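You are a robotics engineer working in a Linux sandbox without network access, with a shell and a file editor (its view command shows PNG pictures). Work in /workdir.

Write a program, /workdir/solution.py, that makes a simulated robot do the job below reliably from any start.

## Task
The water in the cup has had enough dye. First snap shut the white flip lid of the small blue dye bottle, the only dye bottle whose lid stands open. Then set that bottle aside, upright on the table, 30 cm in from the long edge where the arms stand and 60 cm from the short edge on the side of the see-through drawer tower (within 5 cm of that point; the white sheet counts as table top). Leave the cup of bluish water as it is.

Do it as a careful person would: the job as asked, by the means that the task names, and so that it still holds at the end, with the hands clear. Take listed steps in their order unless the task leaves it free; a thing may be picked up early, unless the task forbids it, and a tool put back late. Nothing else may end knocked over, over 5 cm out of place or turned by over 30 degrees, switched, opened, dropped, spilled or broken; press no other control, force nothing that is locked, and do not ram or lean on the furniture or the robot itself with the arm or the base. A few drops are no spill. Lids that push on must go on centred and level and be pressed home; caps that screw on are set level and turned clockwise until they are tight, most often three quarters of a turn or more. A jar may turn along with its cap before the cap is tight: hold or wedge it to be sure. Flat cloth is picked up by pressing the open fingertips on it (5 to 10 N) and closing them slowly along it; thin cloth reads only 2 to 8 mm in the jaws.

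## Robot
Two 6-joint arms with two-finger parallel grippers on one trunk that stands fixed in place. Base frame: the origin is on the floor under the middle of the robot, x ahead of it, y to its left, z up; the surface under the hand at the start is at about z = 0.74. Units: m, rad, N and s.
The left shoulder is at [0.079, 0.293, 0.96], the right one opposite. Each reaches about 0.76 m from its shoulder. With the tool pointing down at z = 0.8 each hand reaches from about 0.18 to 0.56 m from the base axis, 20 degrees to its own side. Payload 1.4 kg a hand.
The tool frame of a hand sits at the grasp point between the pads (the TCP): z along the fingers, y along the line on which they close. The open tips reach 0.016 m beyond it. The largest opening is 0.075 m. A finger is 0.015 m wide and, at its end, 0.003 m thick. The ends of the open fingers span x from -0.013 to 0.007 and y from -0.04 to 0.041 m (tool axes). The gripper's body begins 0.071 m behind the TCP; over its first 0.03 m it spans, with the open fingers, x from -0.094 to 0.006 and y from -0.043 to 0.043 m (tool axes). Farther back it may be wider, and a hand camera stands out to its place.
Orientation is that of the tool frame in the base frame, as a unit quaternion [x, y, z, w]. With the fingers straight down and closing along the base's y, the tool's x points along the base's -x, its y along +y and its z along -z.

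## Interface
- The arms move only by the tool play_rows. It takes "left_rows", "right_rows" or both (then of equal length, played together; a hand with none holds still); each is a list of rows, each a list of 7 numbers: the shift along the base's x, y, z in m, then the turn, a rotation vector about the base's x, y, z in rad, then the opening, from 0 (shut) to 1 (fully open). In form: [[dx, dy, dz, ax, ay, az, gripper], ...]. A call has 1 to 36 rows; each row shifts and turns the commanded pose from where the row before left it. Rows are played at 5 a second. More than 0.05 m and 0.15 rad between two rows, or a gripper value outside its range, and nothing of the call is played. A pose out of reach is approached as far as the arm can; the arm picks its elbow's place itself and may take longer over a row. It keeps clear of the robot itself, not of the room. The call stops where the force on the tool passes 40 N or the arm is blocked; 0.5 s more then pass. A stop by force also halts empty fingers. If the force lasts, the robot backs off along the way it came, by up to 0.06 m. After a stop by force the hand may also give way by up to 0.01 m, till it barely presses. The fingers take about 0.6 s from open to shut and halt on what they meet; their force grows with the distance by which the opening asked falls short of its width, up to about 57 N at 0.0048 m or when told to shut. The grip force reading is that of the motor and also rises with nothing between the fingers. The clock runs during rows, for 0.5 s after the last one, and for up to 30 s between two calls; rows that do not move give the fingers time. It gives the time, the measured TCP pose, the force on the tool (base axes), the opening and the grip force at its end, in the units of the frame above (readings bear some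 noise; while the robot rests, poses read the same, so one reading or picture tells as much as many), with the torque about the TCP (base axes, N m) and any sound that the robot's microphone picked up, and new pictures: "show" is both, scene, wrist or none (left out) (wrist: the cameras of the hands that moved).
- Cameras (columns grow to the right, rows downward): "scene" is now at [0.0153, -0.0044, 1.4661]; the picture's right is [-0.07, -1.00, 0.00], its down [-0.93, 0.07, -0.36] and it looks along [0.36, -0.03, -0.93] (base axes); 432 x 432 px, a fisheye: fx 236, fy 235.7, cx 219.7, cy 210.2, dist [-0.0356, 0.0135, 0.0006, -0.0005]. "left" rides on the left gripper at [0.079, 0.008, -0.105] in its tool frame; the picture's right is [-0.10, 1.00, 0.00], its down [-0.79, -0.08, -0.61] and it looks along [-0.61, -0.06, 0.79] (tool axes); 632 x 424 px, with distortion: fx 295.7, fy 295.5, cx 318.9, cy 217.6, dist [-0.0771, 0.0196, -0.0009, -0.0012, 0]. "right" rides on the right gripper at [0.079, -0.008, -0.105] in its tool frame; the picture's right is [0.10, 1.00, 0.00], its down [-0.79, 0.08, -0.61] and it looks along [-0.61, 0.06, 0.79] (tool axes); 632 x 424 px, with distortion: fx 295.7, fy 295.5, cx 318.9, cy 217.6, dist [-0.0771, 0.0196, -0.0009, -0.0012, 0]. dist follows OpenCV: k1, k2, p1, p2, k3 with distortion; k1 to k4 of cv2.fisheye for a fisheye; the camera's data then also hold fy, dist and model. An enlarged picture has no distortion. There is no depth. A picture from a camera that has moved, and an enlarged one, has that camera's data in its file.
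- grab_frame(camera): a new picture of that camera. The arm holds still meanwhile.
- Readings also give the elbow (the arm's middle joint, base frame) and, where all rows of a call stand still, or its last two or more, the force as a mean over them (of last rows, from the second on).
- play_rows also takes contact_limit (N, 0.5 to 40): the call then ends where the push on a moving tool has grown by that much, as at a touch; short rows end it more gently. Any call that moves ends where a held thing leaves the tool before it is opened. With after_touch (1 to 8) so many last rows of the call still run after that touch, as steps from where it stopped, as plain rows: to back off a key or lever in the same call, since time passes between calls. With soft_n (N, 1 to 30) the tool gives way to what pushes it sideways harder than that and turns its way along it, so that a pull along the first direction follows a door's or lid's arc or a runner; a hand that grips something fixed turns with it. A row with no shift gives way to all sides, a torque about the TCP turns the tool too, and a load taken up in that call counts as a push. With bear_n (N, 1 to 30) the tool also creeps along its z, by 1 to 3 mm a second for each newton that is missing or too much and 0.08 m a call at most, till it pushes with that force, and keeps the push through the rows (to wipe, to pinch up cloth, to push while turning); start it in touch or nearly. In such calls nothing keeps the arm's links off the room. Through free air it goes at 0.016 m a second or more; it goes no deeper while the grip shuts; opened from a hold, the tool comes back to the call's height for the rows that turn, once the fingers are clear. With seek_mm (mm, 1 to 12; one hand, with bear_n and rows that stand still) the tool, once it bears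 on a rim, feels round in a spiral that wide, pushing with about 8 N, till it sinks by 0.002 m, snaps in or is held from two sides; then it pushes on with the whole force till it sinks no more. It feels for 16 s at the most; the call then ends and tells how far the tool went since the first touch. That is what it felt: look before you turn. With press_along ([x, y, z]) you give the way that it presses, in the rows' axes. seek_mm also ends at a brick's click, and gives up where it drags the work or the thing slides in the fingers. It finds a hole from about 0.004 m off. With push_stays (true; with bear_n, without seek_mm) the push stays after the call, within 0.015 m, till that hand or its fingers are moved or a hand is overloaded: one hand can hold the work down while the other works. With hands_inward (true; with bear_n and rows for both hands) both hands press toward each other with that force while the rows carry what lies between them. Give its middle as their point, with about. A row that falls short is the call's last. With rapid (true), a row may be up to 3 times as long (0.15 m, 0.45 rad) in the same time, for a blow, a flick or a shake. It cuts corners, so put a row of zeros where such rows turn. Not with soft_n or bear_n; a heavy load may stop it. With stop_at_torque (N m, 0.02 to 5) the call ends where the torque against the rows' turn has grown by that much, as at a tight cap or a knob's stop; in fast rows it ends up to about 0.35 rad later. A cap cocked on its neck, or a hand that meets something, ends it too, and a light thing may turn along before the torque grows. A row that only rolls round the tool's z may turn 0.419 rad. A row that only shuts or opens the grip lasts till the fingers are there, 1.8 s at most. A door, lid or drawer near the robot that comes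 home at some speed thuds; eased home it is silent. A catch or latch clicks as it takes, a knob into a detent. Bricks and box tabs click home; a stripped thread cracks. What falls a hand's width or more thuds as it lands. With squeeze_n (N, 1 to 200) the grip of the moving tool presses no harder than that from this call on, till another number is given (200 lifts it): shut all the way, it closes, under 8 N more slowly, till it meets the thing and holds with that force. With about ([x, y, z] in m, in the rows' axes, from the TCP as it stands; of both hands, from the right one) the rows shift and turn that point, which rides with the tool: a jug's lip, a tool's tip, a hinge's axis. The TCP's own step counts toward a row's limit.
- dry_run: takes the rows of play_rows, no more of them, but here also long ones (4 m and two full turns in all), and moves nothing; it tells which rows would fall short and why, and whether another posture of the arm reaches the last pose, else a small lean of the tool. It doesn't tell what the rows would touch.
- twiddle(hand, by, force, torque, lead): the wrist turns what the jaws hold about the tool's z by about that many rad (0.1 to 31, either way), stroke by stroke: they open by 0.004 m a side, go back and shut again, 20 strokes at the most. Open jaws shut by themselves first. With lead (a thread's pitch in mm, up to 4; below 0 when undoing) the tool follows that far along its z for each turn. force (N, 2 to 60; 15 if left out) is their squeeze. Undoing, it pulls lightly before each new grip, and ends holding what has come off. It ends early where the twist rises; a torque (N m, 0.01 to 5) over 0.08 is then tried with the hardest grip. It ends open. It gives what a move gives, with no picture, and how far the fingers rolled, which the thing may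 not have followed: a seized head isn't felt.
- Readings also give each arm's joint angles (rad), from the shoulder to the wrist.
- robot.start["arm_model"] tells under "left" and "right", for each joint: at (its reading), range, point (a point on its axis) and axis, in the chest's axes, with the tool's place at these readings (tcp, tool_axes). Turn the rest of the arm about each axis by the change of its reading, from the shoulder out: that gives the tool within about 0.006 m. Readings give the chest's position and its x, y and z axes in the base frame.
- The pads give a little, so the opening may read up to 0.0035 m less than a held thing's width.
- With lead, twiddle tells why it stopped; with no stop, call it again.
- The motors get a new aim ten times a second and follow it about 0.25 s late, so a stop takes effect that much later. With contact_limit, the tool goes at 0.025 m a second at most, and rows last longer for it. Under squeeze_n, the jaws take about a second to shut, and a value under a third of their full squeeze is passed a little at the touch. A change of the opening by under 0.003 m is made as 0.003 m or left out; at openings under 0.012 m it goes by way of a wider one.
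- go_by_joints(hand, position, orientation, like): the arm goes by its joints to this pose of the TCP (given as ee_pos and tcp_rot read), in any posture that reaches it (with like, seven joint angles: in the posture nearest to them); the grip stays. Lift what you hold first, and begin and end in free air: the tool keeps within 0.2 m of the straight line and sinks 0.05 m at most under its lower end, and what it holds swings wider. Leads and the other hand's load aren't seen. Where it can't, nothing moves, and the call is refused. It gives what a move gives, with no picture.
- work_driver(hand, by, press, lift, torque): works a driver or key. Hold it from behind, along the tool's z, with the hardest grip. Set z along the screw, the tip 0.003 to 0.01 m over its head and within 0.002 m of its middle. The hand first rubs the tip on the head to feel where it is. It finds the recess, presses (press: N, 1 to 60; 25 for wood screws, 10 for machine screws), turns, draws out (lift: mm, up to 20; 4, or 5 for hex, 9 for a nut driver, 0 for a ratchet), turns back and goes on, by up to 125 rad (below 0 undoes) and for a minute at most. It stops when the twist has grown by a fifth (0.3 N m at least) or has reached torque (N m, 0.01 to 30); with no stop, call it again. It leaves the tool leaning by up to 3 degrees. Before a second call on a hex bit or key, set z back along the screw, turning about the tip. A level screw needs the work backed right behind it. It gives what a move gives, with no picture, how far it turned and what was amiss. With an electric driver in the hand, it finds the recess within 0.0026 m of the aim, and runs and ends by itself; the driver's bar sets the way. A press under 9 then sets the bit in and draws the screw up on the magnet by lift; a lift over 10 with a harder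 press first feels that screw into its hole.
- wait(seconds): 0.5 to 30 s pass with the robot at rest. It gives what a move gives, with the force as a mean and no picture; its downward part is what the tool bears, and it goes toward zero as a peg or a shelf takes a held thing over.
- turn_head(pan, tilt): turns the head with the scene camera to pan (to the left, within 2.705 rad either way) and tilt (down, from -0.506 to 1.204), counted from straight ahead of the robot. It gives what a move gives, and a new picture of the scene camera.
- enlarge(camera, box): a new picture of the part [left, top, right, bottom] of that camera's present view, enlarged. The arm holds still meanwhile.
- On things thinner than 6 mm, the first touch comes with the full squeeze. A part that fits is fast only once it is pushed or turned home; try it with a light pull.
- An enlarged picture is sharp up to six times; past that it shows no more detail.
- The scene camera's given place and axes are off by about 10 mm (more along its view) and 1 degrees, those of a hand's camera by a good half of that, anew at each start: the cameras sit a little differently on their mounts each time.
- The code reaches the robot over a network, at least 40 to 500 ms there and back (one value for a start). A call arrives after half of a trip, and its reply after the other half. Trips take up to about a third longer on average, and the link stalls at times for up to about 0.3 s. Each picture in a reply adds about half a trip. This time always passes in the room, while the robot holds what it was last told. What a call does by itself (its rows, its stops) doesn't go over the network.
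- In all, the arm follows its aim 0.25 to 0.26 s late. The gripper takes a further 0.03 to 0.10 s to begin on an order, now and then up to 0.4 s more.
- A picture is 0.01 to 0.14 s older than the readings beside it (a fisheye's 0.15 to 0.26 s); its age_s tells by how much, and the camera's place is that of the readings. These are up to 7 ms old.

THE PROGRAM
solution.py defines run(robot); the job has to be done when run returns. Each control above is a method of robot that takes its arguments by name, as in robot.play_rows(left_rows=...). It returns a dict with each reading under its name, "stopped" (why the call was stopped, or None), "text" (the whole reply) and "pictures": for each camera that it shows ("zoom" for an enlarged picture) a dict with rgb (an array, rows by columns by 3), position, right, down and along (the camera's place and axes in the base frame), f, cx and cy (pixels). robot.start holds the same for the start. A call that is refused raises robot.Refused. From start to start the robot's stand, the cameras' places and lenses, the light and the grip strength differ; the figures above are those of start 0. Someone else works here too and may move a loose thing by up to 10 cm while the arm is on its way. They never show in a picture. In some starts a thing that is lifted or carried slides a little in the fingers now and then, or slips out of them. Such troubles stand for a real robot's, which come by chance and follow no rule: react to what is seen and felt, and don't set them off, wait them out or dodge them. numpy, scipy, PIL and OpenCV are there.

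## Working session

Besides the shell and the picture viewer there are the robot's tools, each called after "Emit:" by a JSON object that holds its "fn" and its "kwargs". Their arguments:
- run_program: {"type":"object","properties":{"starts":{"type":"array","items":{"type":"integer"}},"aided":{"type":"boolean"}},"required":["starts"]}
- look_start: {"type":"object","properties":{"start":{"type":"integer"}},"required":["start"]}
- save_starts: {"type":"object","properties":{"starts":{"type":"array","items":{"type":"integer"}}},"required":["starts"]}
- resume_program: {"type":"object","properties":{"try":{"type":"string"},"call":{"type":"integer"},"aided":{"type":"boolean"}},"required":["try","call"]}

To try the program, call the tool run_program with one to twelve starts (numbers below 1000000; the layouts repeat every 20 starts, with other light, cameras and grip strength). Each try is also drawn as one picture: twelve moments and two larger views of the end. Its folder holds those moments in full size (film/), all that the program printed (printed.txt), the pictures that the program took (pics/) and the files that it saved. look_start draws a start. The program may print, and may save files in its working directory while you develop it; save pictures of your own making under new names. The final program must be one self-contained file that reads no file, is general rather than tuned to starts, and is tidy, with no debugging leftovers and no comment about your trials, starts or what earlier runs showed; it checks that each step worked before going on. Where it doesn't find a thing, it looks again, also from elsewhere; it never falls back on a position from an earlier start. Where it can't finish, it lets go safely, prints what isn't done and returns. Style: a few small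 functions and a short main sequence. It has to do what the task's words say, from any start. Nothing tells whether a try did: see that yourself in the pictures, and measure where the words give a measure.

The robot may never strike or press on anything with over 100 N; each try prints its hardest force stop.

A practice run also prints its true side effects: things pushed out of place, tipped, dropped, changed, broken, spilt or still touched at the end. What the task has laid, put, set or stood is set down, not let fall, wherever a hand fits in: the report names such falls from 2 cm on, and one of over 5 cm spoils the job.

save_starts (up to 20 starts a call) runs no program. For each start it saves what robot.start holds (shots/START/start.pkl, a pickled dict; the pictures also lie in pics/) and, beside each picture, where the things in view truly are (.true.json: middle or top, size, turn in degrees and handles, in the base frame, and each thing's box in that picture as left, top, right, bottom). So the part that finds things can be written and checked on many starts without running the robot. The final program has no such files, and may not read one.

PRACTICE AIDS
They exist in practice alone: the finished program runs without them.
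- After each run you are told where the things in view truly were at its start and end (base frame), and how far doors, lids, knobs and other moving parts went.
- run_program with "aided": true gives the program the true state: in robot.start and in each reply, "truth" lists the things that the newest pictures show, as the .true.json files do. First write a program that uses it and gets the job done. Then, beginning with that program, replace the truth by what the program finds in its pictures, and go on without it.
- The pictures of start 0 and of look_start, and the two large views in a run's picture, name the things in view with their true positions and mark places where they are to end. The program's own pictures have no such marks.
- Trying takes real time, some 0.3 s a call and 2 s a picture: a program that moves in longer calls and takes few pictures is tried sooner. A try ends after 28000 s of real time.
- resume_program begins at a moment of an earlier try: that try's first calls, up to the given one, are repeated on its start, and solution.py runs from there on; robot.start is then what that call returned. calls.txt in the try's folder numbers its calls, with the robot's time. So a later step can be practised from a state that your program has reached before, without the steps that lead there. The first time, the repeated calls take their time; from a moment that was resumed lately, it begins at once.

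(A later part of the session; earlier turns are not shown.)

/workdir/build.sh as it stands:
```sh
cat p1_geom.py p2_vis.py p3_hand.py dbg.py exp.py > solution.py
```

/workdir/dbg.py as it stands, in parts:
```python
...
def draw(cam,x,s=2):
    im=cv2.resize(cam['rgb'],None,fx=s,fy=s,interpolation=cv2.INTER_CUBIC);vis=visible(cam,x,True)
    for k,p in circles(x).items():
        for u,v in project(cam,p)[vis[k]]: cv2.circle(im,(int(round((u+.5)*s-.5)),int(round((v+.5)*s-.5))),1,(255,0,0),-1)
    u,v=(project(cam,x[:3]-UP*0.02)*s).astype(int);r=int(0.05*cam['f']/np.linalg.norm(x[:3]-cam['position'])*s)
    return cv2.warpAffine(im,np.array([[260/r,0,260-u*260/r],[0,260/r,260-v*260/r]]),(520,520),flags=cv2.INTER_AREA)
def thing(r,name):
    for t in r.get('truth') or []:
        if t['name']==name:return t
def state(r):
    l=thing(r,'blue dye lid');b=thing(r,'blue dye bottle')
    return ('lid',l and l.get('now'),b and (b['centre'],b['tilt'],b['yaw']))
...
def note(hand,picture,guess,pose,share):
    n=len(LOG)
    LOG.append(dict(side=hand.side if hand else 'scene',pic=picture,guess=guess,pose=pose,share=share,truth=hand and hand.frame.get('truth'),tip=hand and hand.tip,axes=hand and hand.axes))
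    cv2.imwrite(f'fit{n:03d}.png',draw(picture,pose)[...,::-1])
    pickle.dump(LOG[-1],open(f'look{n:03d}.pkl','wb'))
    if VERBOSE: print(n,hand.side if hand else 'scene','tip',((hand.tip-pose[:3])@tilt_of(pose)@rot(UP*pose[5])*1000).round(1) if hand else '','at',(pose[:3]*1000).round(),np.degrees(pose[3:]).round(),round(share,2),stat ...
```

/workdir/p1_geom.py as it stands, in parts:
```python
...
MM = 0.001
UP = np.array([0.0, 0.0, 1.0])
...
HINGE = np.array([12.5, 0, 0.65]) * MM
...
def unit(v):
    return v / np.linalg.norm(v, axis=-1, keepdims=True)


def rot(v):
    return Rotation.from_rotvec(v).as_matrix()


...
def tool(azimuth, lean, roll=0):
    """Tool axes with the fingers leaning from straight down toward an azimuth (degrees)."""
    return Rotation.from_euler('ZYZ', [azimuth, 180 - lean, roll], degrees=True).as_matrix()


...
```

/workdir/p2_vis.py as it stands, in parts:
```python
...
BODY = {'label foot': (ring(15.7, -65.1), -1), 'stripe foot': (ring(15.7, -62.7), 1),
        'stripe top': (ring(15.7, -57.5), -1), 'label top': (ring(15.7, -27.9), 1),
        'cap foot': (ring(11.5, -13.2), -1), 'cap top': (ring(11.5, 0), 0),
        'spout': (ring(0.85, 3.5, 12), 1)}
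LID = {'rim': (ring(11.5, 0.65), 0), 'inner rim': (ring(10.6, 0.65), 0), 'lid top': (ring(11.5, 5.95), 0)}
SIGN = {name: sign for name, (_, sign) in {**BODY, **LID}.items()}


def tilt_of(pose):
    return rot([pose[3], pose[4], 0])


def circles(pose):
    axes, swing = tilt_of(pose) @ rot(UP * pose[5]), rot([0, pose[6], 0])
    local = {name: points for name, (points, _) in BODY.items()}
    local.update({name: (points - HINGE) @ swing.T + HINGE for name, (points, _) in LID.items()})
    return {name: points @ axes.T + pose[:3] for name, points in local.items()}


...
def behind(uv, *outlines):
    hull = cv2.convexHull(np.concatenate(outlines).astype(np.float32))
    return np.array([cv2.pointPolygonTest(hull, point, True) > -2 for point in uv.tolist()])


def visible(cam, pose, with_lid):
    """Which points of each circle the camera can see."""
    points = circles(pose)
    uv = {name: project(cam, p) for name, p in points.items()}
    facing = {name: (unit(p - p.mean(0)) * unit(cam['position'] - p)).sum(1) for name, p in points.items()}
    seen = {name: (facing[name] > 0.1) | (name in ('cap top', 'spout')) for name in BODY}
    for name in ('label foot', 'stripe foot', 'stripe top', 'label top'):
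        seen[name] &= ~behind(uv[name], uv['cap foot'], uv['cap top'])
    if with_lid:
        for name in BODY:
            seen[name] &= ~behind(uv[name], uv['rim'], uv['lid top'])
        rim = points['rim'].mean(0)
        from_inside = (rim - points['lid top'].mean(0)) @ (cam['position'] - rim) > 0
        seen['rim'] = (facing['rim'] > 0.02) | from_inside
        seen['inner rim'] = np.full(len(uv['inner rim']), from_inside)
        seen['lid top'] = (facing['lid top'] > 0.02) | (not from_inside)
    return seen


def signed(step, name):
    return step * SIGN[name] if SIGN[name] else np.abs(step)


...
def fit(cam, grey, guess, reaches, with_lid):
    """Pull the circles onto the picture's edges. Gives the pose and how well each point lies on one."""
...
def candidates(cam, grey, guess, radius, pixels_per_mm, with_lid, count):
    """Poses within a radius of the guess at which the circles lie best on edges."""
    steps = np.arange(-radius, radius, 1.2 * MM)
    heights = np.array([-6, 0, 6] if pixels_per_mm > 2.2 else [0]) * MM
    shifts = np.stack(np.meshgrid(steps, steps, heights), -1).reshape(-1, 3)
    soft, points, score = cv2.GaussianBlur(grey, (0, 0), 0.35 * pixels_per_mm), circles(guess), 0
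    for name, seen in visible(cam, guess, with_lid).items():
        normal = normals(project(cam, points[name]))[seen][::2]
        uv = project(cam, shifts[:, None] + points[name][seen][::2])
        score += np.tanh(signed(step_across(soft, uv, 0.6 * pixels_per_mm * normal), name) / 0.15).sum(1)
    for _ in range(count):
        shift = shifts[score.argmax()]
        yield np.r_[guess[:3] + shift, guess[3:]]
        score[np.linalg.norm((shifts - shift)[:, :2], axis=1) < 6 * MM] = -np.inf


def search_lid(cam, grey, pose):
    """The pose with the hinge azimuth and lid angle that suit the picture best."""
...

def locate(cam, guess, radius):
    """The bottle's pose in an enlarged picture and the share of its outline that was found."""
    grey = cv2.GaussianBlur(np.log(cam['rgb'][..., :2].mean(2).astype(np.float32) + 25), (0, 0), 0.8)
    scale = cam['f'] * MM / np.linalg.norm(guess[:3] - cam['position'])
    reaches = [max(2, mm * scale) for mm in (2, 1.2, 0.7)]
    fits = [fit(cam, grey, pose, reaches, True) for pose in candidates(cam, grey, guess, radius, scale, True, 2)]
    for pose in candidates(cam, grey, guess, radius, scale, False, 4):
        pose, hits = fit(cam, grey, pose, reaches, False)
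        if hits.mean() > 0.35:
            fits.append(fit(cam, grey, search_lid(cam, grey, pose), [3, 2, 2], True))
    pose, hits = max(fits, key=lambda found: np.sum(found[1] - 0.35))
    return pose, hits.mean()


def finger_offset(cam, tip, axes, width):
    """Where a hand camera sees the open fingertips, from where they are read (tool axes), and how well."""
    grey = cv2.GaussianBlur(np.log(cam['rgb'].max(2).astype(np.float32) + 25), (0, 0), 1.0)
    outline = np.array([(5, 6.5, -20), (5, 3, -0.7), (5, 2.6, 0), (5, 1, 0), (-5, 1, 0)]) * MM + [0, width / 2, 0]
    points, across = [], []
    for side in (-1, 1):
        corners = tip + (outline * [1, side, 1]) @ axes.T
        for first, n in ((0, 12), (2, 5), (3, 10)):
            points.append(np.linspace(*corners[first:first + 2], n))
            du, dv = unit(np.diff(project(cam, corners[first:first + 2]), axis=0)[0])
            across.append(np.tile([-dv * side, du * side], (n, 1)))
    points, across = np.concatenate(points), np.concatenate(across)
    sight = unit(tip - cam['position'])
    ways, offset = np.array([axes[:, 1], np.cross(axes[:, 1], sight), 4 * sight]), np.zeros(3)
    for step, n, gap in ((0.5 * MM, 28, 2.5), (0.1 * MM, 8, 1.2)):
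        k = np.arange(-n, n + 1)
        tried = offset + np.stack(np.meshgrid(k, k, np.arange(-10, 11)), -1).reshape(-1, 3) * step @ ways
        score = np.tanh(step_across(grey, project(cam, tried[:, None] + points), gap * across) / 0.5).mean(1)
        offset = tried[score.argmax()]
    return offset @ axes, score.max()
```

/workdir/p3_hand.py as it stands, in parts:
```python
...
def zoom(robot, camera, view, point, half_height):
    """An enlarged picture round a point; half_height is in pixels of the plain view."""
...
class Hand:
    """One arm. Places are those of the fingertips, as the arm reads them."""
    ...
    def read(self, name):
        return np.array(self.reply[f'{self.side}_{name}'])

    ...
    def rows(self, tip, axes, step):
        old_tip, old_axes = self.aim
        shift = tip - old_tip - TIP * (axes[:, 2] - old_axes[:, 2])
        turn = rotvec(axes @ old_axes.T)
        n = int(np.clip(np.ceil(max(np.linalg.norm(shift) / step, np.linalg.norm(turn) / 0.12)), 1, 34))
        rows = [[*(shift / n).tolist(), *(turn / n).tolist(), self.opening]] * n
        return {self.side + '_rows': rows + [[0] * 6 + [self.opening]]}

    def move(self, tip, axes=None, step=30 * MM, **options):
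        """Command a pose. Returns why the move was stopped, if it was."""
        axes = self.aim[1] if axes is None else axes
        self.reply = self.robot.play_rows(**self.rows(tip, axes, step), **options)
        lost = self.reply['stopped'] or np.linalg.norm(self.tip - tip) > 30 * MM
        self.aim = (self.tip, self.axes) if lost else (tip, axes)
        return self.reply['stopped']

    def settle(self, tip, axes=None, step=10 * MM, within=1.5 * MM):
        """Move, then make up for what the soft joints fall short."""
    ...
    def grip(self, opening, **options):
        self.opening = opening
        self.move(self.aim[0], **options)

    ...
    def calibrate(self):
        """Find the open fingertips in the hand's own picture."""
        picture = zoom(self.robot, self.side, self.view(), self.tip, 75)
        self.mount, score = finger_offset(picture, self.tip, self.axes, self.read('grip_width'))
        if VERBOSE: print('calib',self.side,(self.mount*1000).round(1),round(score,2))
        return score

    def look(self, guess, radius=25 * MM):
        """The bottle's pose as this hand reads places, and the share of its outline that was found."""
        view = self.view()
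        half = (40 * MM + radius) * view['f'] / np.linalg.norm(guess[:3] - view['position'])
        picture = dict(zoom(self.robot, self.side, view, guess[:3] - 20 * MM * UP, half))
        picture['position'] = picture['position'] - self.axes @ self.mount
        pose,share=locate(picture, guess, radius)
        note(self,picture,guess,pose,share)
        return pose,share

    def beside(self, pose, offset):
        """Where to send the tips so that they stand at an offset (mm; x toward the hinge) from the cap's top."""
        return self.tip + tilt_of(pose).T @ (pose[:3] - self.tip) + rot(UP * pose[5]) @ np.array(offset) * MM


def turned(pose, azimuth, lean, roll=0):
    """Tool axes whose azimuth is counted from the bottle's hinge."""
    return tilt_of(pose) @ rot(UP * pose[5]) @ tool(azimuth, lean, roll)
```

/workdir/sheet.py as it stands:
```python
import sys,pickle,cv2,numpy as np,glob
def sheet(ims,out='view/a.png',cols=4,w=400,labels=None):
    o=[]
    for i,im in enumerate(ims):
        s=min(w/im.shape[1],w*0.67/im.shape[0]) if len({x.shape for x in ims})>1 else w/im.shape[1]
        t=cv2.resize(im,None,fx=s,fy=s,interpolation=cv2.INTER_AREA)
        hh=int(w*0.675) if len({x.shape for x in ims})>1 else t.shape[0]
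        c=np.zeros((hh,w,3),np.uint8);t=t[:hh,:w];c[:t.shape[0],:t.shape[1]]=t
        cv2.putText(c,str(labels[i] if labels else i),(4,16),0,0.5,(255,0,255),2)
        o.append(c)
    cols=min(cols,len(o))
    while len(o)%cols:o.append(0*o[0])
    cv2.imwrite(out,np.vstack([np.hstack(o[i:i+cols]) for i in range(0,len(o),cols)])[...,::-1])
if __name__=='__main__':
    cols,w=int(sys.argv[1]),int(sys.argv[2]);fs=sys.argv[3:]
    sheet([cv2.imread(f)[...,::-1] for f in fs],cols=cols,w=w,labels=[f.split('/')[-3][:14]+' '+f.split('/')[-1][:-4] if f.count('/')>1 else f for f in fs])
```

Emit:
{"fn": "run_program", "kwargs": {"starts": [2], "aided": true}}

```text
start 2: the program ran to its end; ended at 113 s after 80 calls; force stops 0; side effects: blue dye/cap is still touched; blue dye lid is still touched; picture: runs/011_start2/film.png
truly, at the start (base frame, m): blue dye lid middle [0.35, 0.049, 0.816], turned to 150.0 degrees (shut 0.0, open 165.0); blue dye bottle middle [0.372, 0.06, 0.775], turned 118.0 degrees; table middle top [0.59, 0.145, 0.74], turned 90.0 degrees; bottle cap middle [0.372, 0.06, 0.805], turned 118.0 degrees; small measuring spoon middle [0.418, 0.241, 0.745], turned 58.0 degrees; plastic cup middle [0.461, 0.128, 0.764], turned 90.0 degrees; rose scent vial middle [0.352, -0.006, 0.768], turned 115.0 degrees; poster board middle [0.486, 0.144, 0.74], its own corners [[0.664, -0.135, 0.74], [0.664, 0.423, 0.74], [0.309, 0.424, 0.74], [0.308, -0.134, 0.74]], 100% lying open; big measuring spoon middle [0.495, 0.232, 0.751], turned 12.0 degrees; vial cap middle [0.375, -0.3, 0.746], turned 90.0 degrees; lamp head middle [0.546, 0.43, 1.025], turned to 0.2 degrees (shut 0.0, open 45.0); red dye bottle middle [0.35, 0.505, 0.774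], turned 78.0 degrees; citric acid tub lid middle [0.352, -0.445, 0.824], turned 100.0 degrees; citric acid tub middle [0.352, -0.445, 0.784], turned 100.0 degrees; glass mixing bowl middle [0.515, -0.435, 0.783], turned 90.0 degrees; stir stick middle [0.71, 0.04, 0.741], turned -110.0 degrees
truly, at the end (base frame, m): blue dye lid middle [0.371, 0.086, 0.818], turned to -0.0 degrees (shut 0.0, open 165.0); blue dye bottle middle [0.36, 0.083, 0.778], turned 124.0 degrees; table middle top [0.59, 0.145, 0.74], turned 90.0 degrees; bottle cap middle [0.368, 0.085, 0.808], turned 124.0 degrees; rose scent vial middle [0.352, -0.005, 0.768], turned 115.0 degrees; plastic cup middle [0.462, 0.124, 0.764], turned 87.0 degrees; poster board middle [0.486, 0.145, 0.74], its own corners [[0.663, -0.134, 0.74], [0.665, 0.423, 0.74], [0.31, 0.425, 0.74], [0.307, -0.133, 0.74]], 100% lying open; small measuring spoon middle [0.418, 0.242, 0.745], turned 57.0 degrees; big measuring spoon middle [0.495, 0.233, 0.751], turned 11.0 degrees; stir stick middle [0.71, 0.04, 0.741], turned -110.0 degrees; spare cup middle [0.77, 0.16, 0.763], turned 90.0 degrees; red dye bottle middle [0.35, 0.505, 0.774], turned 78.0 degrees; lamp head middle [0.546, 0.43, 1.025], turned to 0.2 degrees (shut 0.0, open 45.0); spare cup middle [0.785, 0.26, 0.763], turned 90.0 degrees
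truly, parts that move: blue dye lid turns from 0 (shut) to 165 (open) degrees: 150 at the start, 0 to 150.1 on the way, -0 at the end; lamp head turns from 0 (shut) to 45 (open) degrees: 0.2 at the start, 0.2 to 0.2 on the way, 0.2 at the end; red dye lid turns from 0 (shut) to 165 (open) degrees: -0 at the start, -0 to -0 on the way, -0 at the end
, ([0.384, 0.074, 0.776], 10, 123.0))
9 left tip [-25.6   4.4   0.9] at [346.  51. 804.] [-15.   8. 209. 169.] 0.26 ('lid', -0.0, ([0.384, 0.074, 0.776], 10, 124.0))
settle [  3.4  -6.  -15.5] [ 4.   4.  -2.3] [ 2.3  3.6 -1.4] [-0.5  2.   0.3] [-0.5  2.   0.3]
20 15 [ 1.4  3.3 -3.5] []
10 right tip [ 25.9 -19.7   5.6] at [385.  94. 824.] [  3.   4. 309.  98.] 0.36 ('lid', -0.0, ([0.372, 0.071, 0.779], 14, 125.0))
11 left tip [-1.1 19.7 -7.4] at [361.  77. 807.] [ -4.  11. 208. 162.] 0.23 ('lid', -0.0, ([0.372, 0.071, 0.779], 14, 125.0))
settle [ 6.7 -2.5 -3.7] [ 3.8 -1.1 -2.9] [ 2.2 -0.4 -2.3] [ 1.1  0.1 -2.1] [ 1.1  0.1 -2.1]
10 16 [ 0.3 -7.2 -3. ] []
12 right tip [30.   8.7 21.9] at [353.  80. 806.] [ -2.   3. 318. 104.] 0.24 ('lid', -0.0, ([0.367, 0.076, 0.779], 14, 124.0))
13 left tip [-5.  31.4 -7.5] at [351.  85. 807.] [ -1.   3. 209. 158.] 0.2 ('lid', -0.0, ([0.367, 0.076, 0.779], 14, 124.0))
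settle [ 8.3 -4.2 -2.3] [ 7.  -3.2 -2. ] [ 2.1 -1.5 -0.8] [ 1.4 -1.  -0.4] [ 1.4 -1.  -0.4]
2 14 [  0.2 -11.2  -1.3] []
14 right tip [26.3  4.3 26.4] at [351.  87. 805.] [  3.   8. 318.  93.] 0.27 ('lid', -0.0, ([0.361, 0.082, 0.78], 15, 124.0))
15 left tip [ -4.8  18.  -12.2] at [358.  72. 813.] [  7.  -0. 207. 156.] 0.21 ('lid', -0.0, ([0.361, 0.082, 0.78], 15, 124.0))
settle [ 8.6 -4.4  1. ] [ 7.9 -3.9  1.1] [ 5.  -2.5  1.3] [ 3.5 -1.7  1.7] [ 2.1 -0.9  1.6]
0 9 [  0.8 -12.3   0.2] []
16 right tip [  6.6 -28.5  21.2] at [388.  99. 803.] [  2.   3. 319. 106.] 0.2 ('lid', -0.0, ([0.361, 0.083, 0.778], 15, 124.0))
17 left tip [ -1.3  14.2 -23.9] at [355.  73. 818.] [ -6. -19. 212. 132.] 0.25 ('lid', -0.0, ([0.36, 0.083, 0.778], 15, 124.0))
time: 109.9
left_ee_pos: [0.373, 0.0838, 0.8157]
left_tcp_rot: [-0.236, 0.951, -0.005, -0.199]
left_contact_force: [0.6, 5.1, 2.2]
left_wrist_torque: [-0.14, -0.05, 0.11]
left_grip_width: 0.0222
left_grip_force: 15.1
left_joint angles: [0.412, 0.958, 0.0, 1.218, 1.285, 1.321, 0.857]
left_elbow: [0.276, 0.2061, 1.112]
right_ee_pos: [0.3633, 0.0734, 0.8343]
right_tcp_rot: [0.678, -0.593, 0.345, -0.264]
right_contact_force: [0.8, -12.3, 0.2]
right_wrist_torque: [-0.02, -0.05, -0.07]
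right_grip_width: 0.0
right_grip_force: 37.1
right_joint angles: [1.189, 0.848, 0.0, 1.524, 0.398, 2.409, -0.682]
right_elbow: [0.1409, -0.0979, 1.134]
right joints allow a turn about the tool's z of: [0.698, -1.396]
chest position: [0.0002, 0.0001, 0.9601]
chest axes: [[1.0, 0.0, 0.0], [0.0, 1.0, 0.0], [0.0, 0.0, 1.0]]
head pan, tilt: [0.25, 0.958]
```

```bash
cd /workdir && head -24 runs/011_start2/printed.txt; python3 sheet.py 5 300 runs/011_start2/fit00*.png
```

```text
calib left [ 0.2 -1.  -2.3] 0.67
0 left tip [ 5.7 -2.7 60.5] at [369.  58. 812.] [ -0.   2. 208. 151.] 0.61 ('lid', 150.0, ([0.372, 0.06, 0.775], 0, 118.0))
settle [-2.4  0.8  2.1] [ 0.2 -0.1  0.9] [ 0.2 -0.1  0.9]
1 left tip [ 4.   2.6 20.3] at [371.  60. 813.] [ -3.   2. 207. 148.] 0.44 ('lid', 150.0, ([0.372, 0.06, 0.775], 0, 118.0))
settle [ 2.2 -1.   5.6] [ 1.  -0.2  0.5] [ 1.  -0.2  0.5]
2 left tip [ -0.3   0.3 -14.7] at [371.  61. 813.] [ -3.   1. 209. 148.] 0.51 ('lid', 150.0, ([0.372, 0.06, 0.775], 0, 118.0))
settle [0.9 1.1 1.3] [0.5 0.5 1.2] [0.5 0.5 1.2]
3 left tip [  0.2  -0.6 -13.9] at [371.  60. 813.] [ -2.   2. 208. 148.] 0.49 ('lid', 150.0, ([0.372, 0.06, 0.775], 0, 118.0))
0.0222 14.5
4 left tip [ -0.2  -0.3 -14.4] at [371.  60. 814.] [ -3.   2. 208. 152.] 0.61 ('lid', 150.0, ([0.372, 0.06, 0.775], 1, 118.0))
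calib right [ 9.1  8.  -9.8] 0.36
5 right tip [ 31.9 110.4  59.6] at [366.  93. 813.] [ -2.   1. 161.  80.] 0.73 ('lid', 150.0, ([0.372, 0.06, 0.775], 0, 118.0))
settle [ 0.5 -0.5  2.8] [0.4 0.2 0.8] [0.4 0.2 0.8]
6 right tip [-41.4 -48.8  10.3] at [368.  78. 807.] [ -1.   2. 277.  96.] 0.49 ('lid', 150.1, ([0.372, 0.06, 0.775], 0, 118.0))
settle [-3.  -0.8 -2.4] [-2.6 -0.9 -2.2] [-2.4 -1.1 -2.1] [-1.6 -1.5 -2.3] [-1.1 -1.5 -1.1]
7 right tip [ 30.6 -31.7 -12.9] at [373.  74. 814.] [  0.   2. 316. 102.] 0.46 ('lid', 90.3, ([0.373, 0.06, 0.775], 1, 118.0))
settle [ -8.3 -17.9  -4.9] [ -4.4 -13.5  -3.9] [ -2.1 -11.2  -2.2] [ 0.5 -8.5 -1.1] [ 2.8 -6.2 -0.2]
24 -2 [ -6.  -14.4   3.6] []
8 right tip [ 34.5 -21.8  -8. ] at [387.  91. 821.] [  1.   4. 311.  99.] 0.45 ('lid', -0.0, ([0.384, 0.074, 0.776], 10, 123.0))
9 left tip [-25.6   4.4   0.9] at [346.  51. 804.] [-15.   8. 209. 169.] 0.26 ('lid', -0.0, ([0.384, 0.074, 0.776], 10, 124.0))
settle [  3.4  -6.  -15.5] [ 4.   4.  -2.3] [ 2.3  3.6 -1.4] [-0.5  2.   0.3] [-0.5  2.   0.3]
20 15 [ 1.4  3.3 -3.5] []
10 right tip [ 25.9 -19.7   5.6] at [385.  94. 824.] [  3.   4. 309.  98.] 0.36 ('lid', -0.0, ([0.372, 0.071, 0.779], 14, 125.0))
11 left tip [-1.1 19.7 -7.4] at [361.  77. 807.] [ -4.  11. 208. 162.] 0.23 ('lid', -0.0, ([0.372, 0.071, 0.779], 14, 125.0))
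```

View /workdir/view/a.png

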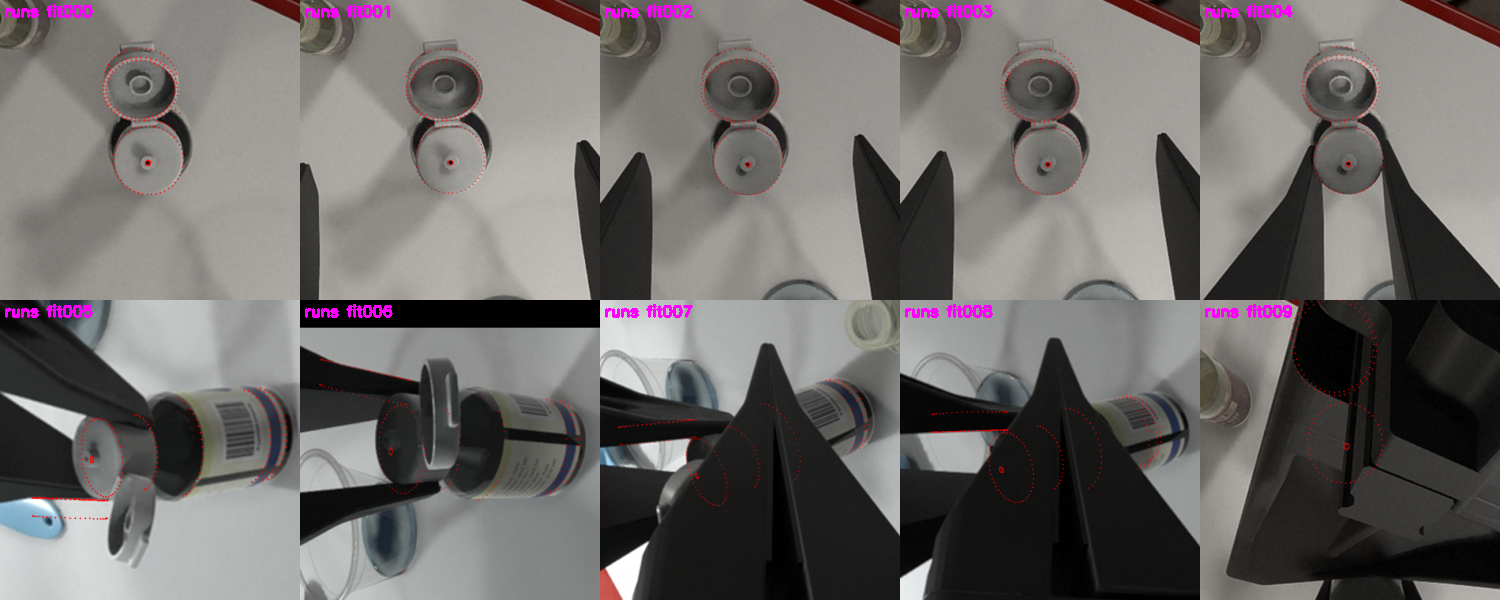

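View /workdir/runs/011_start2/film.png

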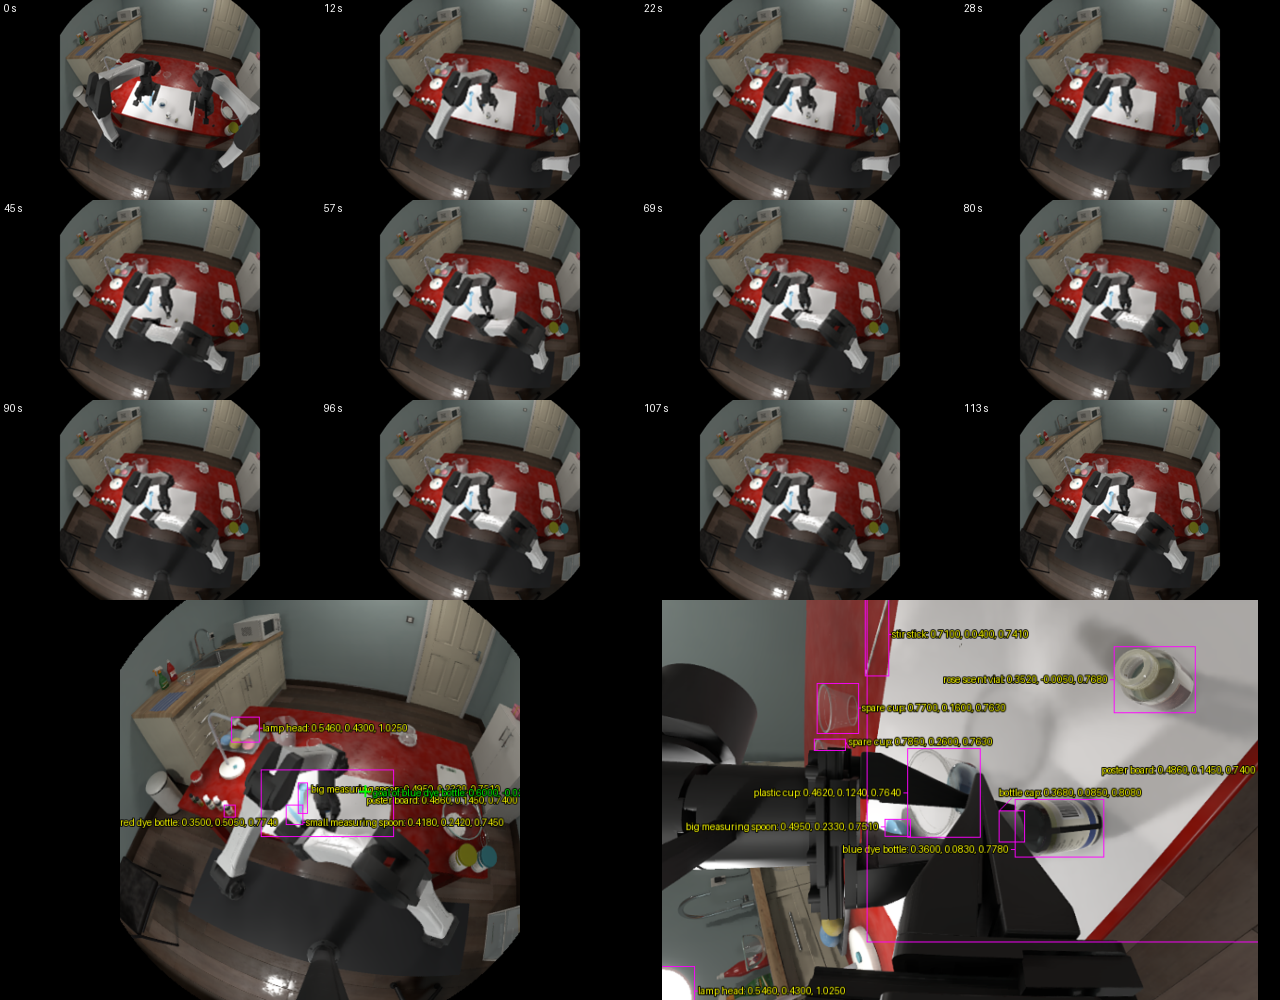

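```bash
cd /workdir && grep -n -i "click\|sound\|heard" runs/011_start2/calls.txt | head; sed -n 30,36p runs/011_start2/calls.txt | cut -c1-200; python3 - <<'E'
s=open('p2_vis.py').read()
a=s.index('def locate(');b=s.index('def finger_offset')
s=s[:a]+'''def locate(cam, guess, radius, lid_known):
    """The bottle's pose in an enlarged picture and the share of its outline that was found."""
    grey = cv2.GaussianBlur(np.log(cam['rgb'][..., :2].mean(2).astype(np.float32) + 25), (0, 0), 0.8)
    scale = cam['f'] * MM / np.linalg.norm(guess[:3] - cam['position'])
    fits = []
    for pose in candidates(cam, grey, guess, radius, scale, lid_known, 5):
        pose, _ = fit(cam, grey, pose, [max(2, mm * scale) for mm in (2, 1.2, 0.7)], lid_known)
        fits.append(fit(cam, grey, pose if lid_known else search_lid(cam, grey, pose), [3, 2, 2], True))
    pose, hits = max(fits, key=lambda found: np.sum(found[1] - 0.3))
    return pose, hits.mean()


'''+s[b:]
open('p2_vis.py','w').write(s)
s=open('p3_hand.py').read()
s=s.replace("locate(picture, guess, radius)","locate(picture, guess, radius, True)")
open('p3_hand.py','w').write(s)
E
cat > exp.py <<'E'
ROLL=-90
def run(robot):
    L,R=Hand(robot,'left'),Hand(robot,'right')
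    b=thing(robot.start,'blue dye bottle')
    x=np.array([*b['centre'][:2],0.812,0,0,np.radians(208),np.radians(150)])
    L.move(np.array([0.25,0.3,0.97]),tool(0,0))
    R.move(x[:3]+[0.05,-0.05,0.08],tool(30,0))
    R.calibrate()
    R.opening=0
    R.move(R.beside(x,(110,60,60)),turned(x,205,52,ROLL))
    L.move(L.beside(x,(10,0,60)),turned(x,180,-22))
    L.calibrate()
    xl,_=L.look(x,0.04)
    L.settle(L.beside(xl,(2,0,20)),turned(xl,180,-22));xl,_=L.look(xl)
    L.settle(L.beside(xl,(1.7,0,-15)));xl,_=L.look(xl)
    L.grip(0,squeeze_n=15);xl,_=L.look(xl)
    R.move(R.beside(x,(80,20,20)))
    xr,_=R.look(x,0.04)
    R.settle(R.beside(xr,(55,0,0)),turned(xr,205,52,ROLL));xr,_=R.look(xr)
    R.settle(R.beside(xr,(47,0,-6)));xr,_=R.look(xr)
    for u,z in ((24,-2),(20,15),(10,16),(2,14),(0,9),(0,6)):
        R.settle(R.beside(xr,(u,0,z)),step=4*MM,within=2.5*MM)
        print(u,z,R.read('contact_force'),[l for l in R.reply['text'].split('\n') if 'ound' in l or 'lick' in l])
        R.look(xr)
E
sh build.sh
```

```text
30 47.2 s grab_frame
31 47.8 s enlarge
32 51.7 s play_rows
33 53.1 s play_rows
34 54.4 s play_rows
35 55.7 s play_rows
36 57.0 s play_rows
```

Emit:
{"fn": "run_program", "kwargs": {"starts": [2], "aided": true}}

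```text
start 2: the program ran to its end; ended at 87 s after 62 calls; force stops 0; side effects: blue dye is still touched; blue dye/cap is still touched; blue dye lid is still touched; picture: runs/012_start2/film.png
truly, at the start (base frame, m): blue dye lid middle [0.35, 0.049, 0.816], turned to 150.0 degrees (shut 0.0, open 165.0); blue dye bottle middle [0.372, 0.06, 0.775], turned 118.0 degrees; table middle top [0.59, 0.145, 0.74], turned 90.0 degrees; bottle cap middle [0.372, 0.06, 0.805], turned 118.0 degrees; small measuring spoon middle [0.418, 0.241, 0.745], turned 58.0 degrees; plastic cup middle [0.461, 0.128, 0.764], turned 90.0 degrees; rose scent vial middle [0.352, -0.006, 0.768], turned 115.0 degrees; poster board middle [0.486, 0.144, 0.74], its own corners [[0.664, -0.135, 0.74], [0.664, 0.423, 0.74], [0.309, 0.424, 0.74], [0.308, -0.134, 0.74]], 100% lying open; big measuring spoon middle [0.495, 0.232, 0.751], turned 12.0 degrees; vial cap middle [0.375, -0.3, 0.746], turned 90.0 degrees; lamp head middle [0.546, 0.43, 1.025], turned to 0.2 degrees (shut 0.0, open 45.0); red dye bottle middle [0.35, 0.505, 0.774], turned 78.0 degrees; citric acid tub lid middle [0.352, -0.445, 0.824], turned 100.0 degrees; citric acid tub middle [0.352, -0.445, 0.784], turned 100.0 degrees; glass mixing bowl middle [0.515, -0.435, 0.783], turned 90.0 degrees; stir stick middle [0.71, 0.04, 0.741], turned -110.0 degrees
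truly, at the end (base frame, m): blue dye lid middle [0.373, 0.062, 0.816], turned to -0.0 degrees (shut 0.0, open 165.0); blue dye bottle middle [0.372, 0.062, 0.775], turned 118.0 degrees; bottle cap middle [0.372, 0.062, 0.806], turned 118.0 degrees; rose scent vial middle [0.352, -0.006, 0.768], turned 115.0 degrees; plastic cup middle [0.46, 0.129, 0.764], turned 93.0 degrees; poster board middle [0.486, 0.144, 0.74], its own corners [[0.663, -0.135, 0.74], [0.664, 0.423, 0.74], [0.309, 0.424, 0.74], [0.308, -0.134, 0.74]], 100% lying open; small measuring spoon middle [0.418, 0.241, 0.745], turned 58.0 degrees; big measuring spoon middle [0.495, 0.232, 0.751], turned 12.0 degrees; red dye lid middle [0.35, 0.505, 0.815], turned to -0.0 degrees (shut 0.0, open 165.0); bottle cap middle [0.35, 0.505, 0.805], turned 78.0 degrees; red dye bottle middle [0.35, 0.505, 0.774], turned 78.0 degrees
truly, parts that move: blue dye lid turns from 0 (shut) to 165 (open) degrees: 150 at the start, -0 to 150.1 on the way, -0 at the end; lamp head turns from 0 (shut) to 45 (open) degrees: 0.2 at the start, 0.2 to 0.2 on the way, 0.2 at the end; red dye lid turns from 0 (shut) to 165 (open) degrees: -0 at the start, -0 to -0 on the way, -0 at the end
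calib right [ 3.5  6.6 -8.2] 0.52
calib left [-0.1 -0.7 -2.4] 0.67
0 left tip [ 7.  -1.4 64.9] at [369.  58. 812.] [  0.   1. 208. 150.] 0.62 ('lid', 150.0, ([0.372, 0.06, 0.775], 0, 118.0))
settle [-0.5 -1.8  3.4] [ 0.  -0.2  1.9] [0.3 0.1 1.4] [0.3 0.1 1.4]
1 left tip [ 3.9  2.2 19.6] at [371.  59. 814.] [ -3.   2. 208. 150.] 0.58 ('lid', 150.0, ([0.372, 0.06, 0.775], 0, 118.0))
settle [ 1.7 -2.7  4.9] [ 0.6 -0.6  0.8] [ 0.6 -0.6  0.8]
2 left tip [  0.4   0.5 -14. ] at [371.  60. 813.] [ -3.   3. 208. 153.] 0.62 ('lid', 150.0, ([0.372, 0.06, 0.775], 0, 118.0))
3 left tip [ -0.1  -0.3 -16.9] at [371.  61. 814.] [ -3.   3. 208. 154.] 0.62 ('lid', 150.0, ([0.372, 0.061, 0.775], 0, 118.0))
4 right tip [87.5 30.2 10.3] at [363.  74. 825.] [  3.  -0. 212. 149.] 0.64 ('lid', 150.0, ([0.372, 0.061, 0.774], 0, 118.0))
settle [-1.8 -3.7  0.2] [-0.4 -0.1  1.5] [-1.  -0.2 -1.2] [-1.  -0.2 -1. ] [-1.  -0.2 -1. ]
5 right tip [57.1 -1.3 -3.1] at [365.  73. 825.] [  2.  -0. 212. 149.] 0.7 ('lid', 150.0, ([0.372, 0.061, 0.774], 0, 118.0))
settle [-6.7 -2.6  1.8] [-0.4 -0.9 -0.5] [-0.4 -0.9 -0.5]
6 right tip [48.9 -2.1 -6.4] at [367.  71. 824.] [  2.  -0. 212. 149.] 0.69 ('lid', 150.1, ([0.372, 0.061, 0.774], 0, 118.0))
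settle [-5.  -3.1  2.1] [-1.4  0.2  1.1] [-1.4  0.2  1.1]
24 -2 [-2.8 -2.2  1.6] []
7 right tip [25.3 -4.  -1.2] at [369.  70. 824.] [  2.  -0. 215. 150.] 0.55 ('lid', 131.0, ([0.372, 0.061, 0.775], 0, 118.0))
settle [-5.8 -4.3 -5.6] [-1.2 -1.4 -0.8] [-1.2 -1.4 -0.8]
20 15 [-0.9 -0.1 -2.8] []
8 right tip [21.8 -2.9 14. ] at [368.  70. 825.] [  2.  -0. 217. 147.] 0.48 ('lid', 78.0, ([0.372, 0.061, 0.775], 0, 118.0))
settle [-5.5 -3.6  1.7] [-0.9 -0.5  0.7] [-0.9 -0.5  0.7]
10 16 [-1.8 -2.4  1.5] []
9 right tip [12.3 -2.1 17.7] at [369.  71. 823.] [  2.  -0. 216. 156.] 0.4 ('lid', 43.4, ([0.372, 0.061, 0.774], 0, 118.0))
settle [-5.7 -2.7  1.6] [-0.5 -0.2  2.3] [-0.5 -0.2  2.3]
2 14 [-2.6 -2.1  1.9] []
10 right tip [ 5.  -1.9 18.3] at [370.  71. 822.] [  2.   1. 215. 158.] 0.34 ('lid', 25.1, ([0.371, 0.061, 0.775], 0, 118.0))
settle [-2.5 -0.4  5.9] [-1.7 -0.6  1.8] [-1.7 -0.6  1.8]
0 9 [-0.6 -0.3  2.2] []
11 right tip [ 4.8  0.9 15.8] at [369.  74. 819.] [  1.   0. 216. 152.] 0.38 ('lid', 7.1, ([0.371, 0.061, 0.774], 0, 118.0))
settle [-2.8 -0.1  5. ] [-1.7 -0.   3.2] [0.1 0.7 3.4] [1.2 1.6 3.2] [1.9 2.6 3.2]
0 6 [-0.7 -0.1  3.4] []
12 right tip [-4.6 -6.9  5.2] at [370.  66. 828.] [  4.   0. 221. 148.] 0.38 ('lid', -0.0, ([0.372, 0.062, 0.775], 0, 118.0))
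```

```bash
cd /workdir && python3 - <<'E'
import pickle,glob
for f in sorted(glob.glob('runs/012_start2/look*.pkl')):
    e=pickle.load(open(f,'rb'))
    print(f[-7:-4],[(t['name'],t.get('centre'),t.get('yaw'),t.get('tilt')) for t in e['truth'] if t['name'] in('plastic cup','poster board')])
for e in pickle.load(open('runs/009_start0/log.pkl','rb'))[::5]:
    print([(t['name'],t.get('centre'),t.get('yaw')) for t in e['truth'] or [] if t['name'] in('plastic cup',)])
E
python3 sheet.py 5 300 runs/012_start2/fit00[3-9].png runs/012_start2/fit01*.png
```

```text
000 [('plastic cup', [0.461, 0.128, 0.764], 90.0, 1), ('poster board', [0.486, 0.144, 0.74], None, None)]
001 [('plastic cup', [0.461, 0.128, 0.764], 90.0, 1), ('poster board', [0.486, 0.144, 0.74], None, None)]
002 [('plastic cup', [0.461, 0.128, 0.764], 90.0, 1), ('poster board', [0.486, 0.144, 0.74], None, None)]
003 [('plastic cup', [0.46, 0.129, 0.764], 91.0, 0), ('poster board', [0.486, 0.145, 0.74], None, None)]
004 [('plastic cup', [0.46, 0.129, 0.764], 93.0, 0), ('poster board', [0.486, 0.145, 0.74], None, None)]
005 [('plastic cup', [0.46, 0.129, 0.764], 93.0, 0), ('poster board', [0.486, 0.145, 0.74], None, None)]
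006 [('plastic cup', [0.46, 0.129, 0.764], 93.0, 0), ('poster board', [0.486, 0.145, 0.74], None, None)]
007 [('plastic cup', [0.46, 0.129, 0.764], 93.0, 0), ('poster board', [0.486, 0.145, 0.74], None, None)]
008 [('plastic cup', [0.46, 0.129, 0.764], 93.0, 0), ('poster board', [0.486, 0.145, 0.74], None, None)]
009 [('plastic cup', [0.46, 0.129, 0.764], 93.0, 0), ('poster board', [0.486, 0.145, 0.74], None, None)]
010 [('plastic cup', [0.46, 0.129, 0.764], 93.0, 0), ('poster board', [0.486, 0.144, 0.74], None, None)]
011 [('plastic cup', [0.46, 0.129, 0.764], 93.0, 0), ('poster board', [0.486, 0.144, 0.74], None, None)]
012 [('plastic cup', [0.46, 0.129, 0.764], 93.0, 0), ('poster board', [0.486, 0.144, 0.74], None, None)]
[('plastic cup', [0.411, 0.128, 0.764], 90.0)]
[('plastic cup', [0.411, 0.128, 0.764], 90.0)]
[('plastic cup', [0.411, 0.128, 0.764], 90.0)]
[('plastic cup', [0.411, 0.128, 0.764], 90.0)]
[('plastic cup', [0.411, 0.128, 0.764], 90.0)]
[('plastic cup', [0.411, 0.128, 0.764], 90.0)]
```

View /workdir/view/a.png

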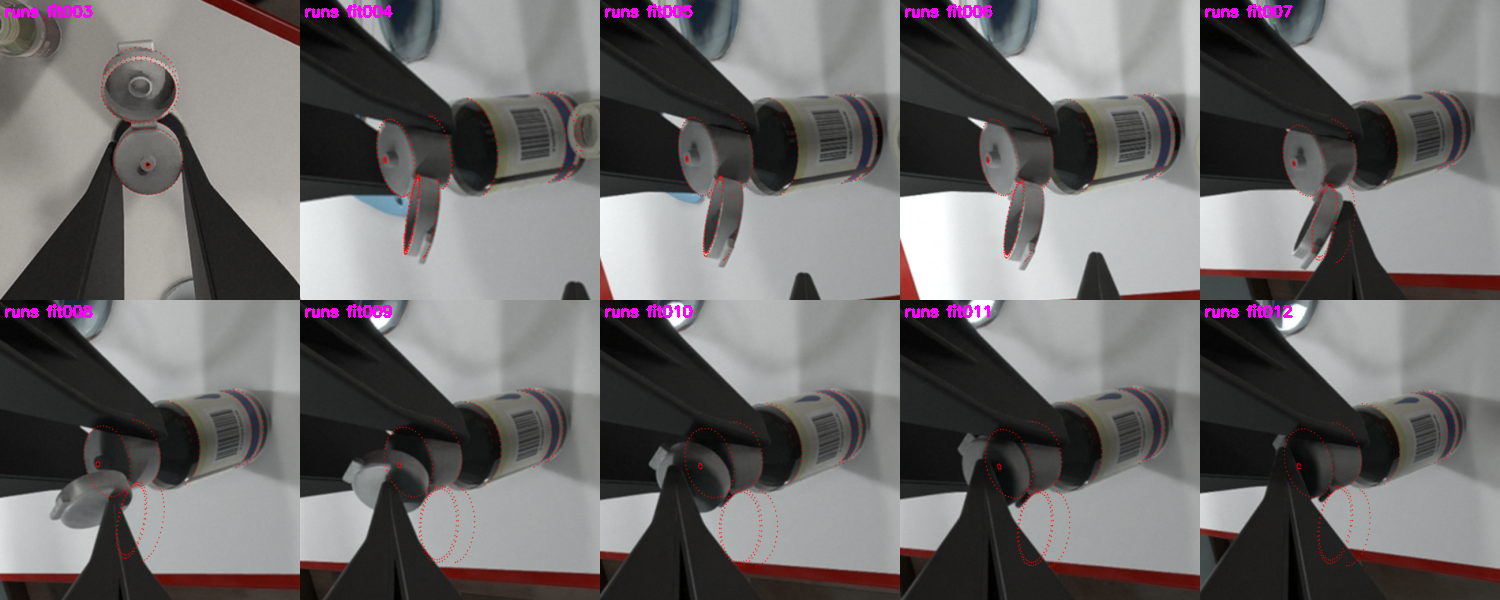

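```bash
cd /workdir && python3 - <<'E'
s=open('p2_vis.py').read()
s=s.replace('''SIGN = {name: sign for name, (_, sign) in {**BODY, **LID}.items()}
''','''SIDES = {'label sides': (15.7, -66, -26), 'cap sides': (11.5, -14, 1)}    # radius, from, to
SIGN = {name: sign for name, (_, sign) in {**BODY, **LID}.items()}
''')
s=s.replace('''def circles(pose):
    axes, swing = tilt_of(pose) @ rot(UP * pose[5]), rot([0, pose[6], 0])
    local = {name: points for name, (points, _) in BODY.items()}
    local.update({name: (points - HINGE) @ swing.T + HINGE for name, (points, _) in LID.items()})
''','''def outlines(cam, pose):
    """Closed curves in the base frame along which the camera may see an edge."""
    axes, swing = tilt_of(pose) @ rot(UP * pose[5]), rot([0, pose[6], 0])
    local = {name: points for name, (points, _) in BODY.items()}
    local.update({name: (points - HINGE) @ swing.T + HINGE for name, (points, _) in LID.items()})
    eye = (cam['position'] - pose[:3]) @ axes
    for name, (radius, low, high) in SIDES.items():
        spread = np.arccos(min(0.9, radius * MM / np.hypot(*eye[:2])))
        z = np.linspace(low, high, 10)
        a = np.arctan2(eye[1], eye[0]) + np.repeat([spread, -spread], 10)
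        local[name] = np.c_[radius * np.cos(a), radius * np.sin(a), np.r_[z, z[::-1]]] * MM
''')
s=s.replace("circles(pose)","outlines(cam, pose)").replace("circles(guess)","outlines(cam, guess)")
s=s.replace('''    for name in ('label foot', 'stripe foot', 'stripe top', 'label top'):
        seen[name] &=''','''    from_aside = abs(unit(cam['position'] - pose[:3]) @ tilt_of(pose)[:, 2]) < 0.85
    seen.update({name: np.isin(np.arange(20) % 10, range(1, 9)) & from_aside for name in SIDES})
    for name in ('label foot', 'stripe foot', 'stripe top', 'label top', 'label sides'):
        seen[name] &=''')
s=s.replace("""        for name in BODY:
            seen[name] &= ~behind(uv[name], uv['rim']""","""        for name in seen:
            seen[name] &= ~behind(uv[name], uv['rim']""")
s=s.replace("step * SIGN[name] if SIGN[name] else","step * SIGN[name] if SIGN.get(name) else")
open('p2_vis.py','w').write(s)
s=open('dbg.py').read()
s=s.replace("circles(x)","outlines(cam,x)")
open('dbg.py','w').write(s)
s=open('p3_hand.py').read()
s=s.replace("rows + [[0] * 6 + [self.opening]]}","rows + [[0] * 6 + [self.opening]] * 2}")
s=s.replace("""        lost = self.reply""","""        heard(self)
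        lost = self.reply""")
open('p3_hand.py','w').write(s)
E
cat >> dbg.py <<'E'
KEYS=set()
def heard(h):
    if not KEYS: KEYS.update(h.reply)
    new={k:v for k,v in h.reply.items() if k not in KEYS and 'allow' not in k}
    if new or h.reply['stopped']: print('  >>',h.side,new,h.reply['stopped'])
E
cat > exp.py <<'E'
ROLL=-90
def run(robot):
    global VERBOSE
    L,R=Hand(robot,'left'),Hand(robot,'right')
    b=thing(robot.start,'blue dye bottle')
    x=np.array([*b['centre'][:2],0.812,0,0,np.radians(208),np.radians(150)])
    goal=x[:3]+[0.228,-0.08,0]
    L.move(np.array([0.25,0.3,0.97]),tool(0,0))
    R.move(np.array([0.25,-0.3,0.97]),tool(0,0))
    R.calibrate();L.calibrate()
    view=robot.turn_head(pan=0,tilt=1.2)['pictures']['scene'];pickle.dump(view,open('scene0.pkl','wb'))
    pic=zoom(robot,'scene',view,np.array([0.38,0.05,0.79]),36)
    g=np.array([0.38,0.05,0.812,0,0,0,0]);x,q=locate(pic,g,0.1,False);note(None,pic,g,x,q)
    x[2:5]=0.812,0,0
    R.opening=0
    R.move(R.beside(x,(110,60,60)),turned(x,205,52,ROLL))
    pickle.dump(robot.grab_frame(camera='scene')['pictures']['scene'],open('scene1.pkl','wb'))
    L.move(L.beside(x,(10,0,60)),turned(x,180,-22))
    xl,_=L.look(x,0.04)
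    L.settle(L.beside(xl,(2,0,20)),turned(xl,180,-22));xl,_=L.look(xl)
    L.settle(L.beside(xl,(0.5,0,-12)));xl,_=L.look(xl)
    L.grip(0,squeeze_n=15);xl,_=L.look(xl)
    R.move(R.beside(x,(80,20,20)))
    xr,_=R.look(x,0.04)
    R.settle(R.beside(xr,(55,0,0)),turned(xr,205,52,ROLL));xr,_=R.look(xr)
    R.settle(R.beside(xr,(47,0,-6)));xr,_=R.look(xr)
    VERBOSE=0
    for u,z in ((24,-2),(20,15),(10,16),(0,14),(-2,9),(-2,7),(-2,5)):
        R.settle(R.beside(xr,(u,0,z)),step=4*MM,within=2.5*MM)
        print(u,z,R.read('contact_force'),(R.aim[0]-R.tip)*1000,state(robot.grab_frame(camera='right')))
    VERBOSE=1
    R.move(R.beside(xr,(5,0,25)));R.move(R.beside(xr,(55,0,20)))
    xr[6]=0;R.look(xr)
    L.grip(1);L.move(L.tip+UP*0.12);L.move(np.array([0.25,0.3,0.97]),tool(0,0))
    R.look(xr)
    R.move(R.tip+UP*0.1)
    R.opening=1
    T=tool(40,36)
    R.move(x[:3]-T[:,2]*0.07+UP*0.01,T)
    x[6]=0;xr,_=R.look(x,0.04)
    grasp=lambda xr,back:R.beside(xr,(0,0,-45))+T[:,2]*(0.008-back)
    R.settle(grasp(xr,0.05),tilt_of(xr)@T);xr,_=R.look(xr)
    R.settle(grasp(xr,0));xr,_=R.look(xr)
    R.grip(0,squeeze_n=15);xr,_=R.look(xr);print(R.read('grip_width'))
    rel=xr[:3]-R.tip;p0=R.tip
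    R.settle(p0+UP*0.02);xr[:3]=R.tip+rel;xr,_=R.look(xr)
    R.settle(p0+UP*0.02+(goal-x[:3]),tool(-10,0)@tool(0,0).T@R.aim[1],step=0.015);xr[:3]=R.tip+rel;xr[5]-=np.radians(10);xr,_=R.look(xr)
    for i in range(8):
        R.move(R.aim[0]-UP*0.004)
        print(i,R.read('contact_force'),((R.aim[0]-R.tip)*1000).round(1),round((R.tip-p0)[2]*1000,1),state(robot.grab_frame(camera='right')))
    R.grip(1);R.look(xr)
    R.move(R.tip-T[:,2]*0.08+UP*0.03);R.move(np.array([0.25,-0.3,0.97]),tool(0,0))
    pic=zoom(robot,'scene',view,goal,36)
    g=np.array([*goal,0,0,0,0]);x,q=locate(pic,g,0.1,False);note(None,pic,g,x,q)
E
sh build.sh
```

```text
(no output)
```

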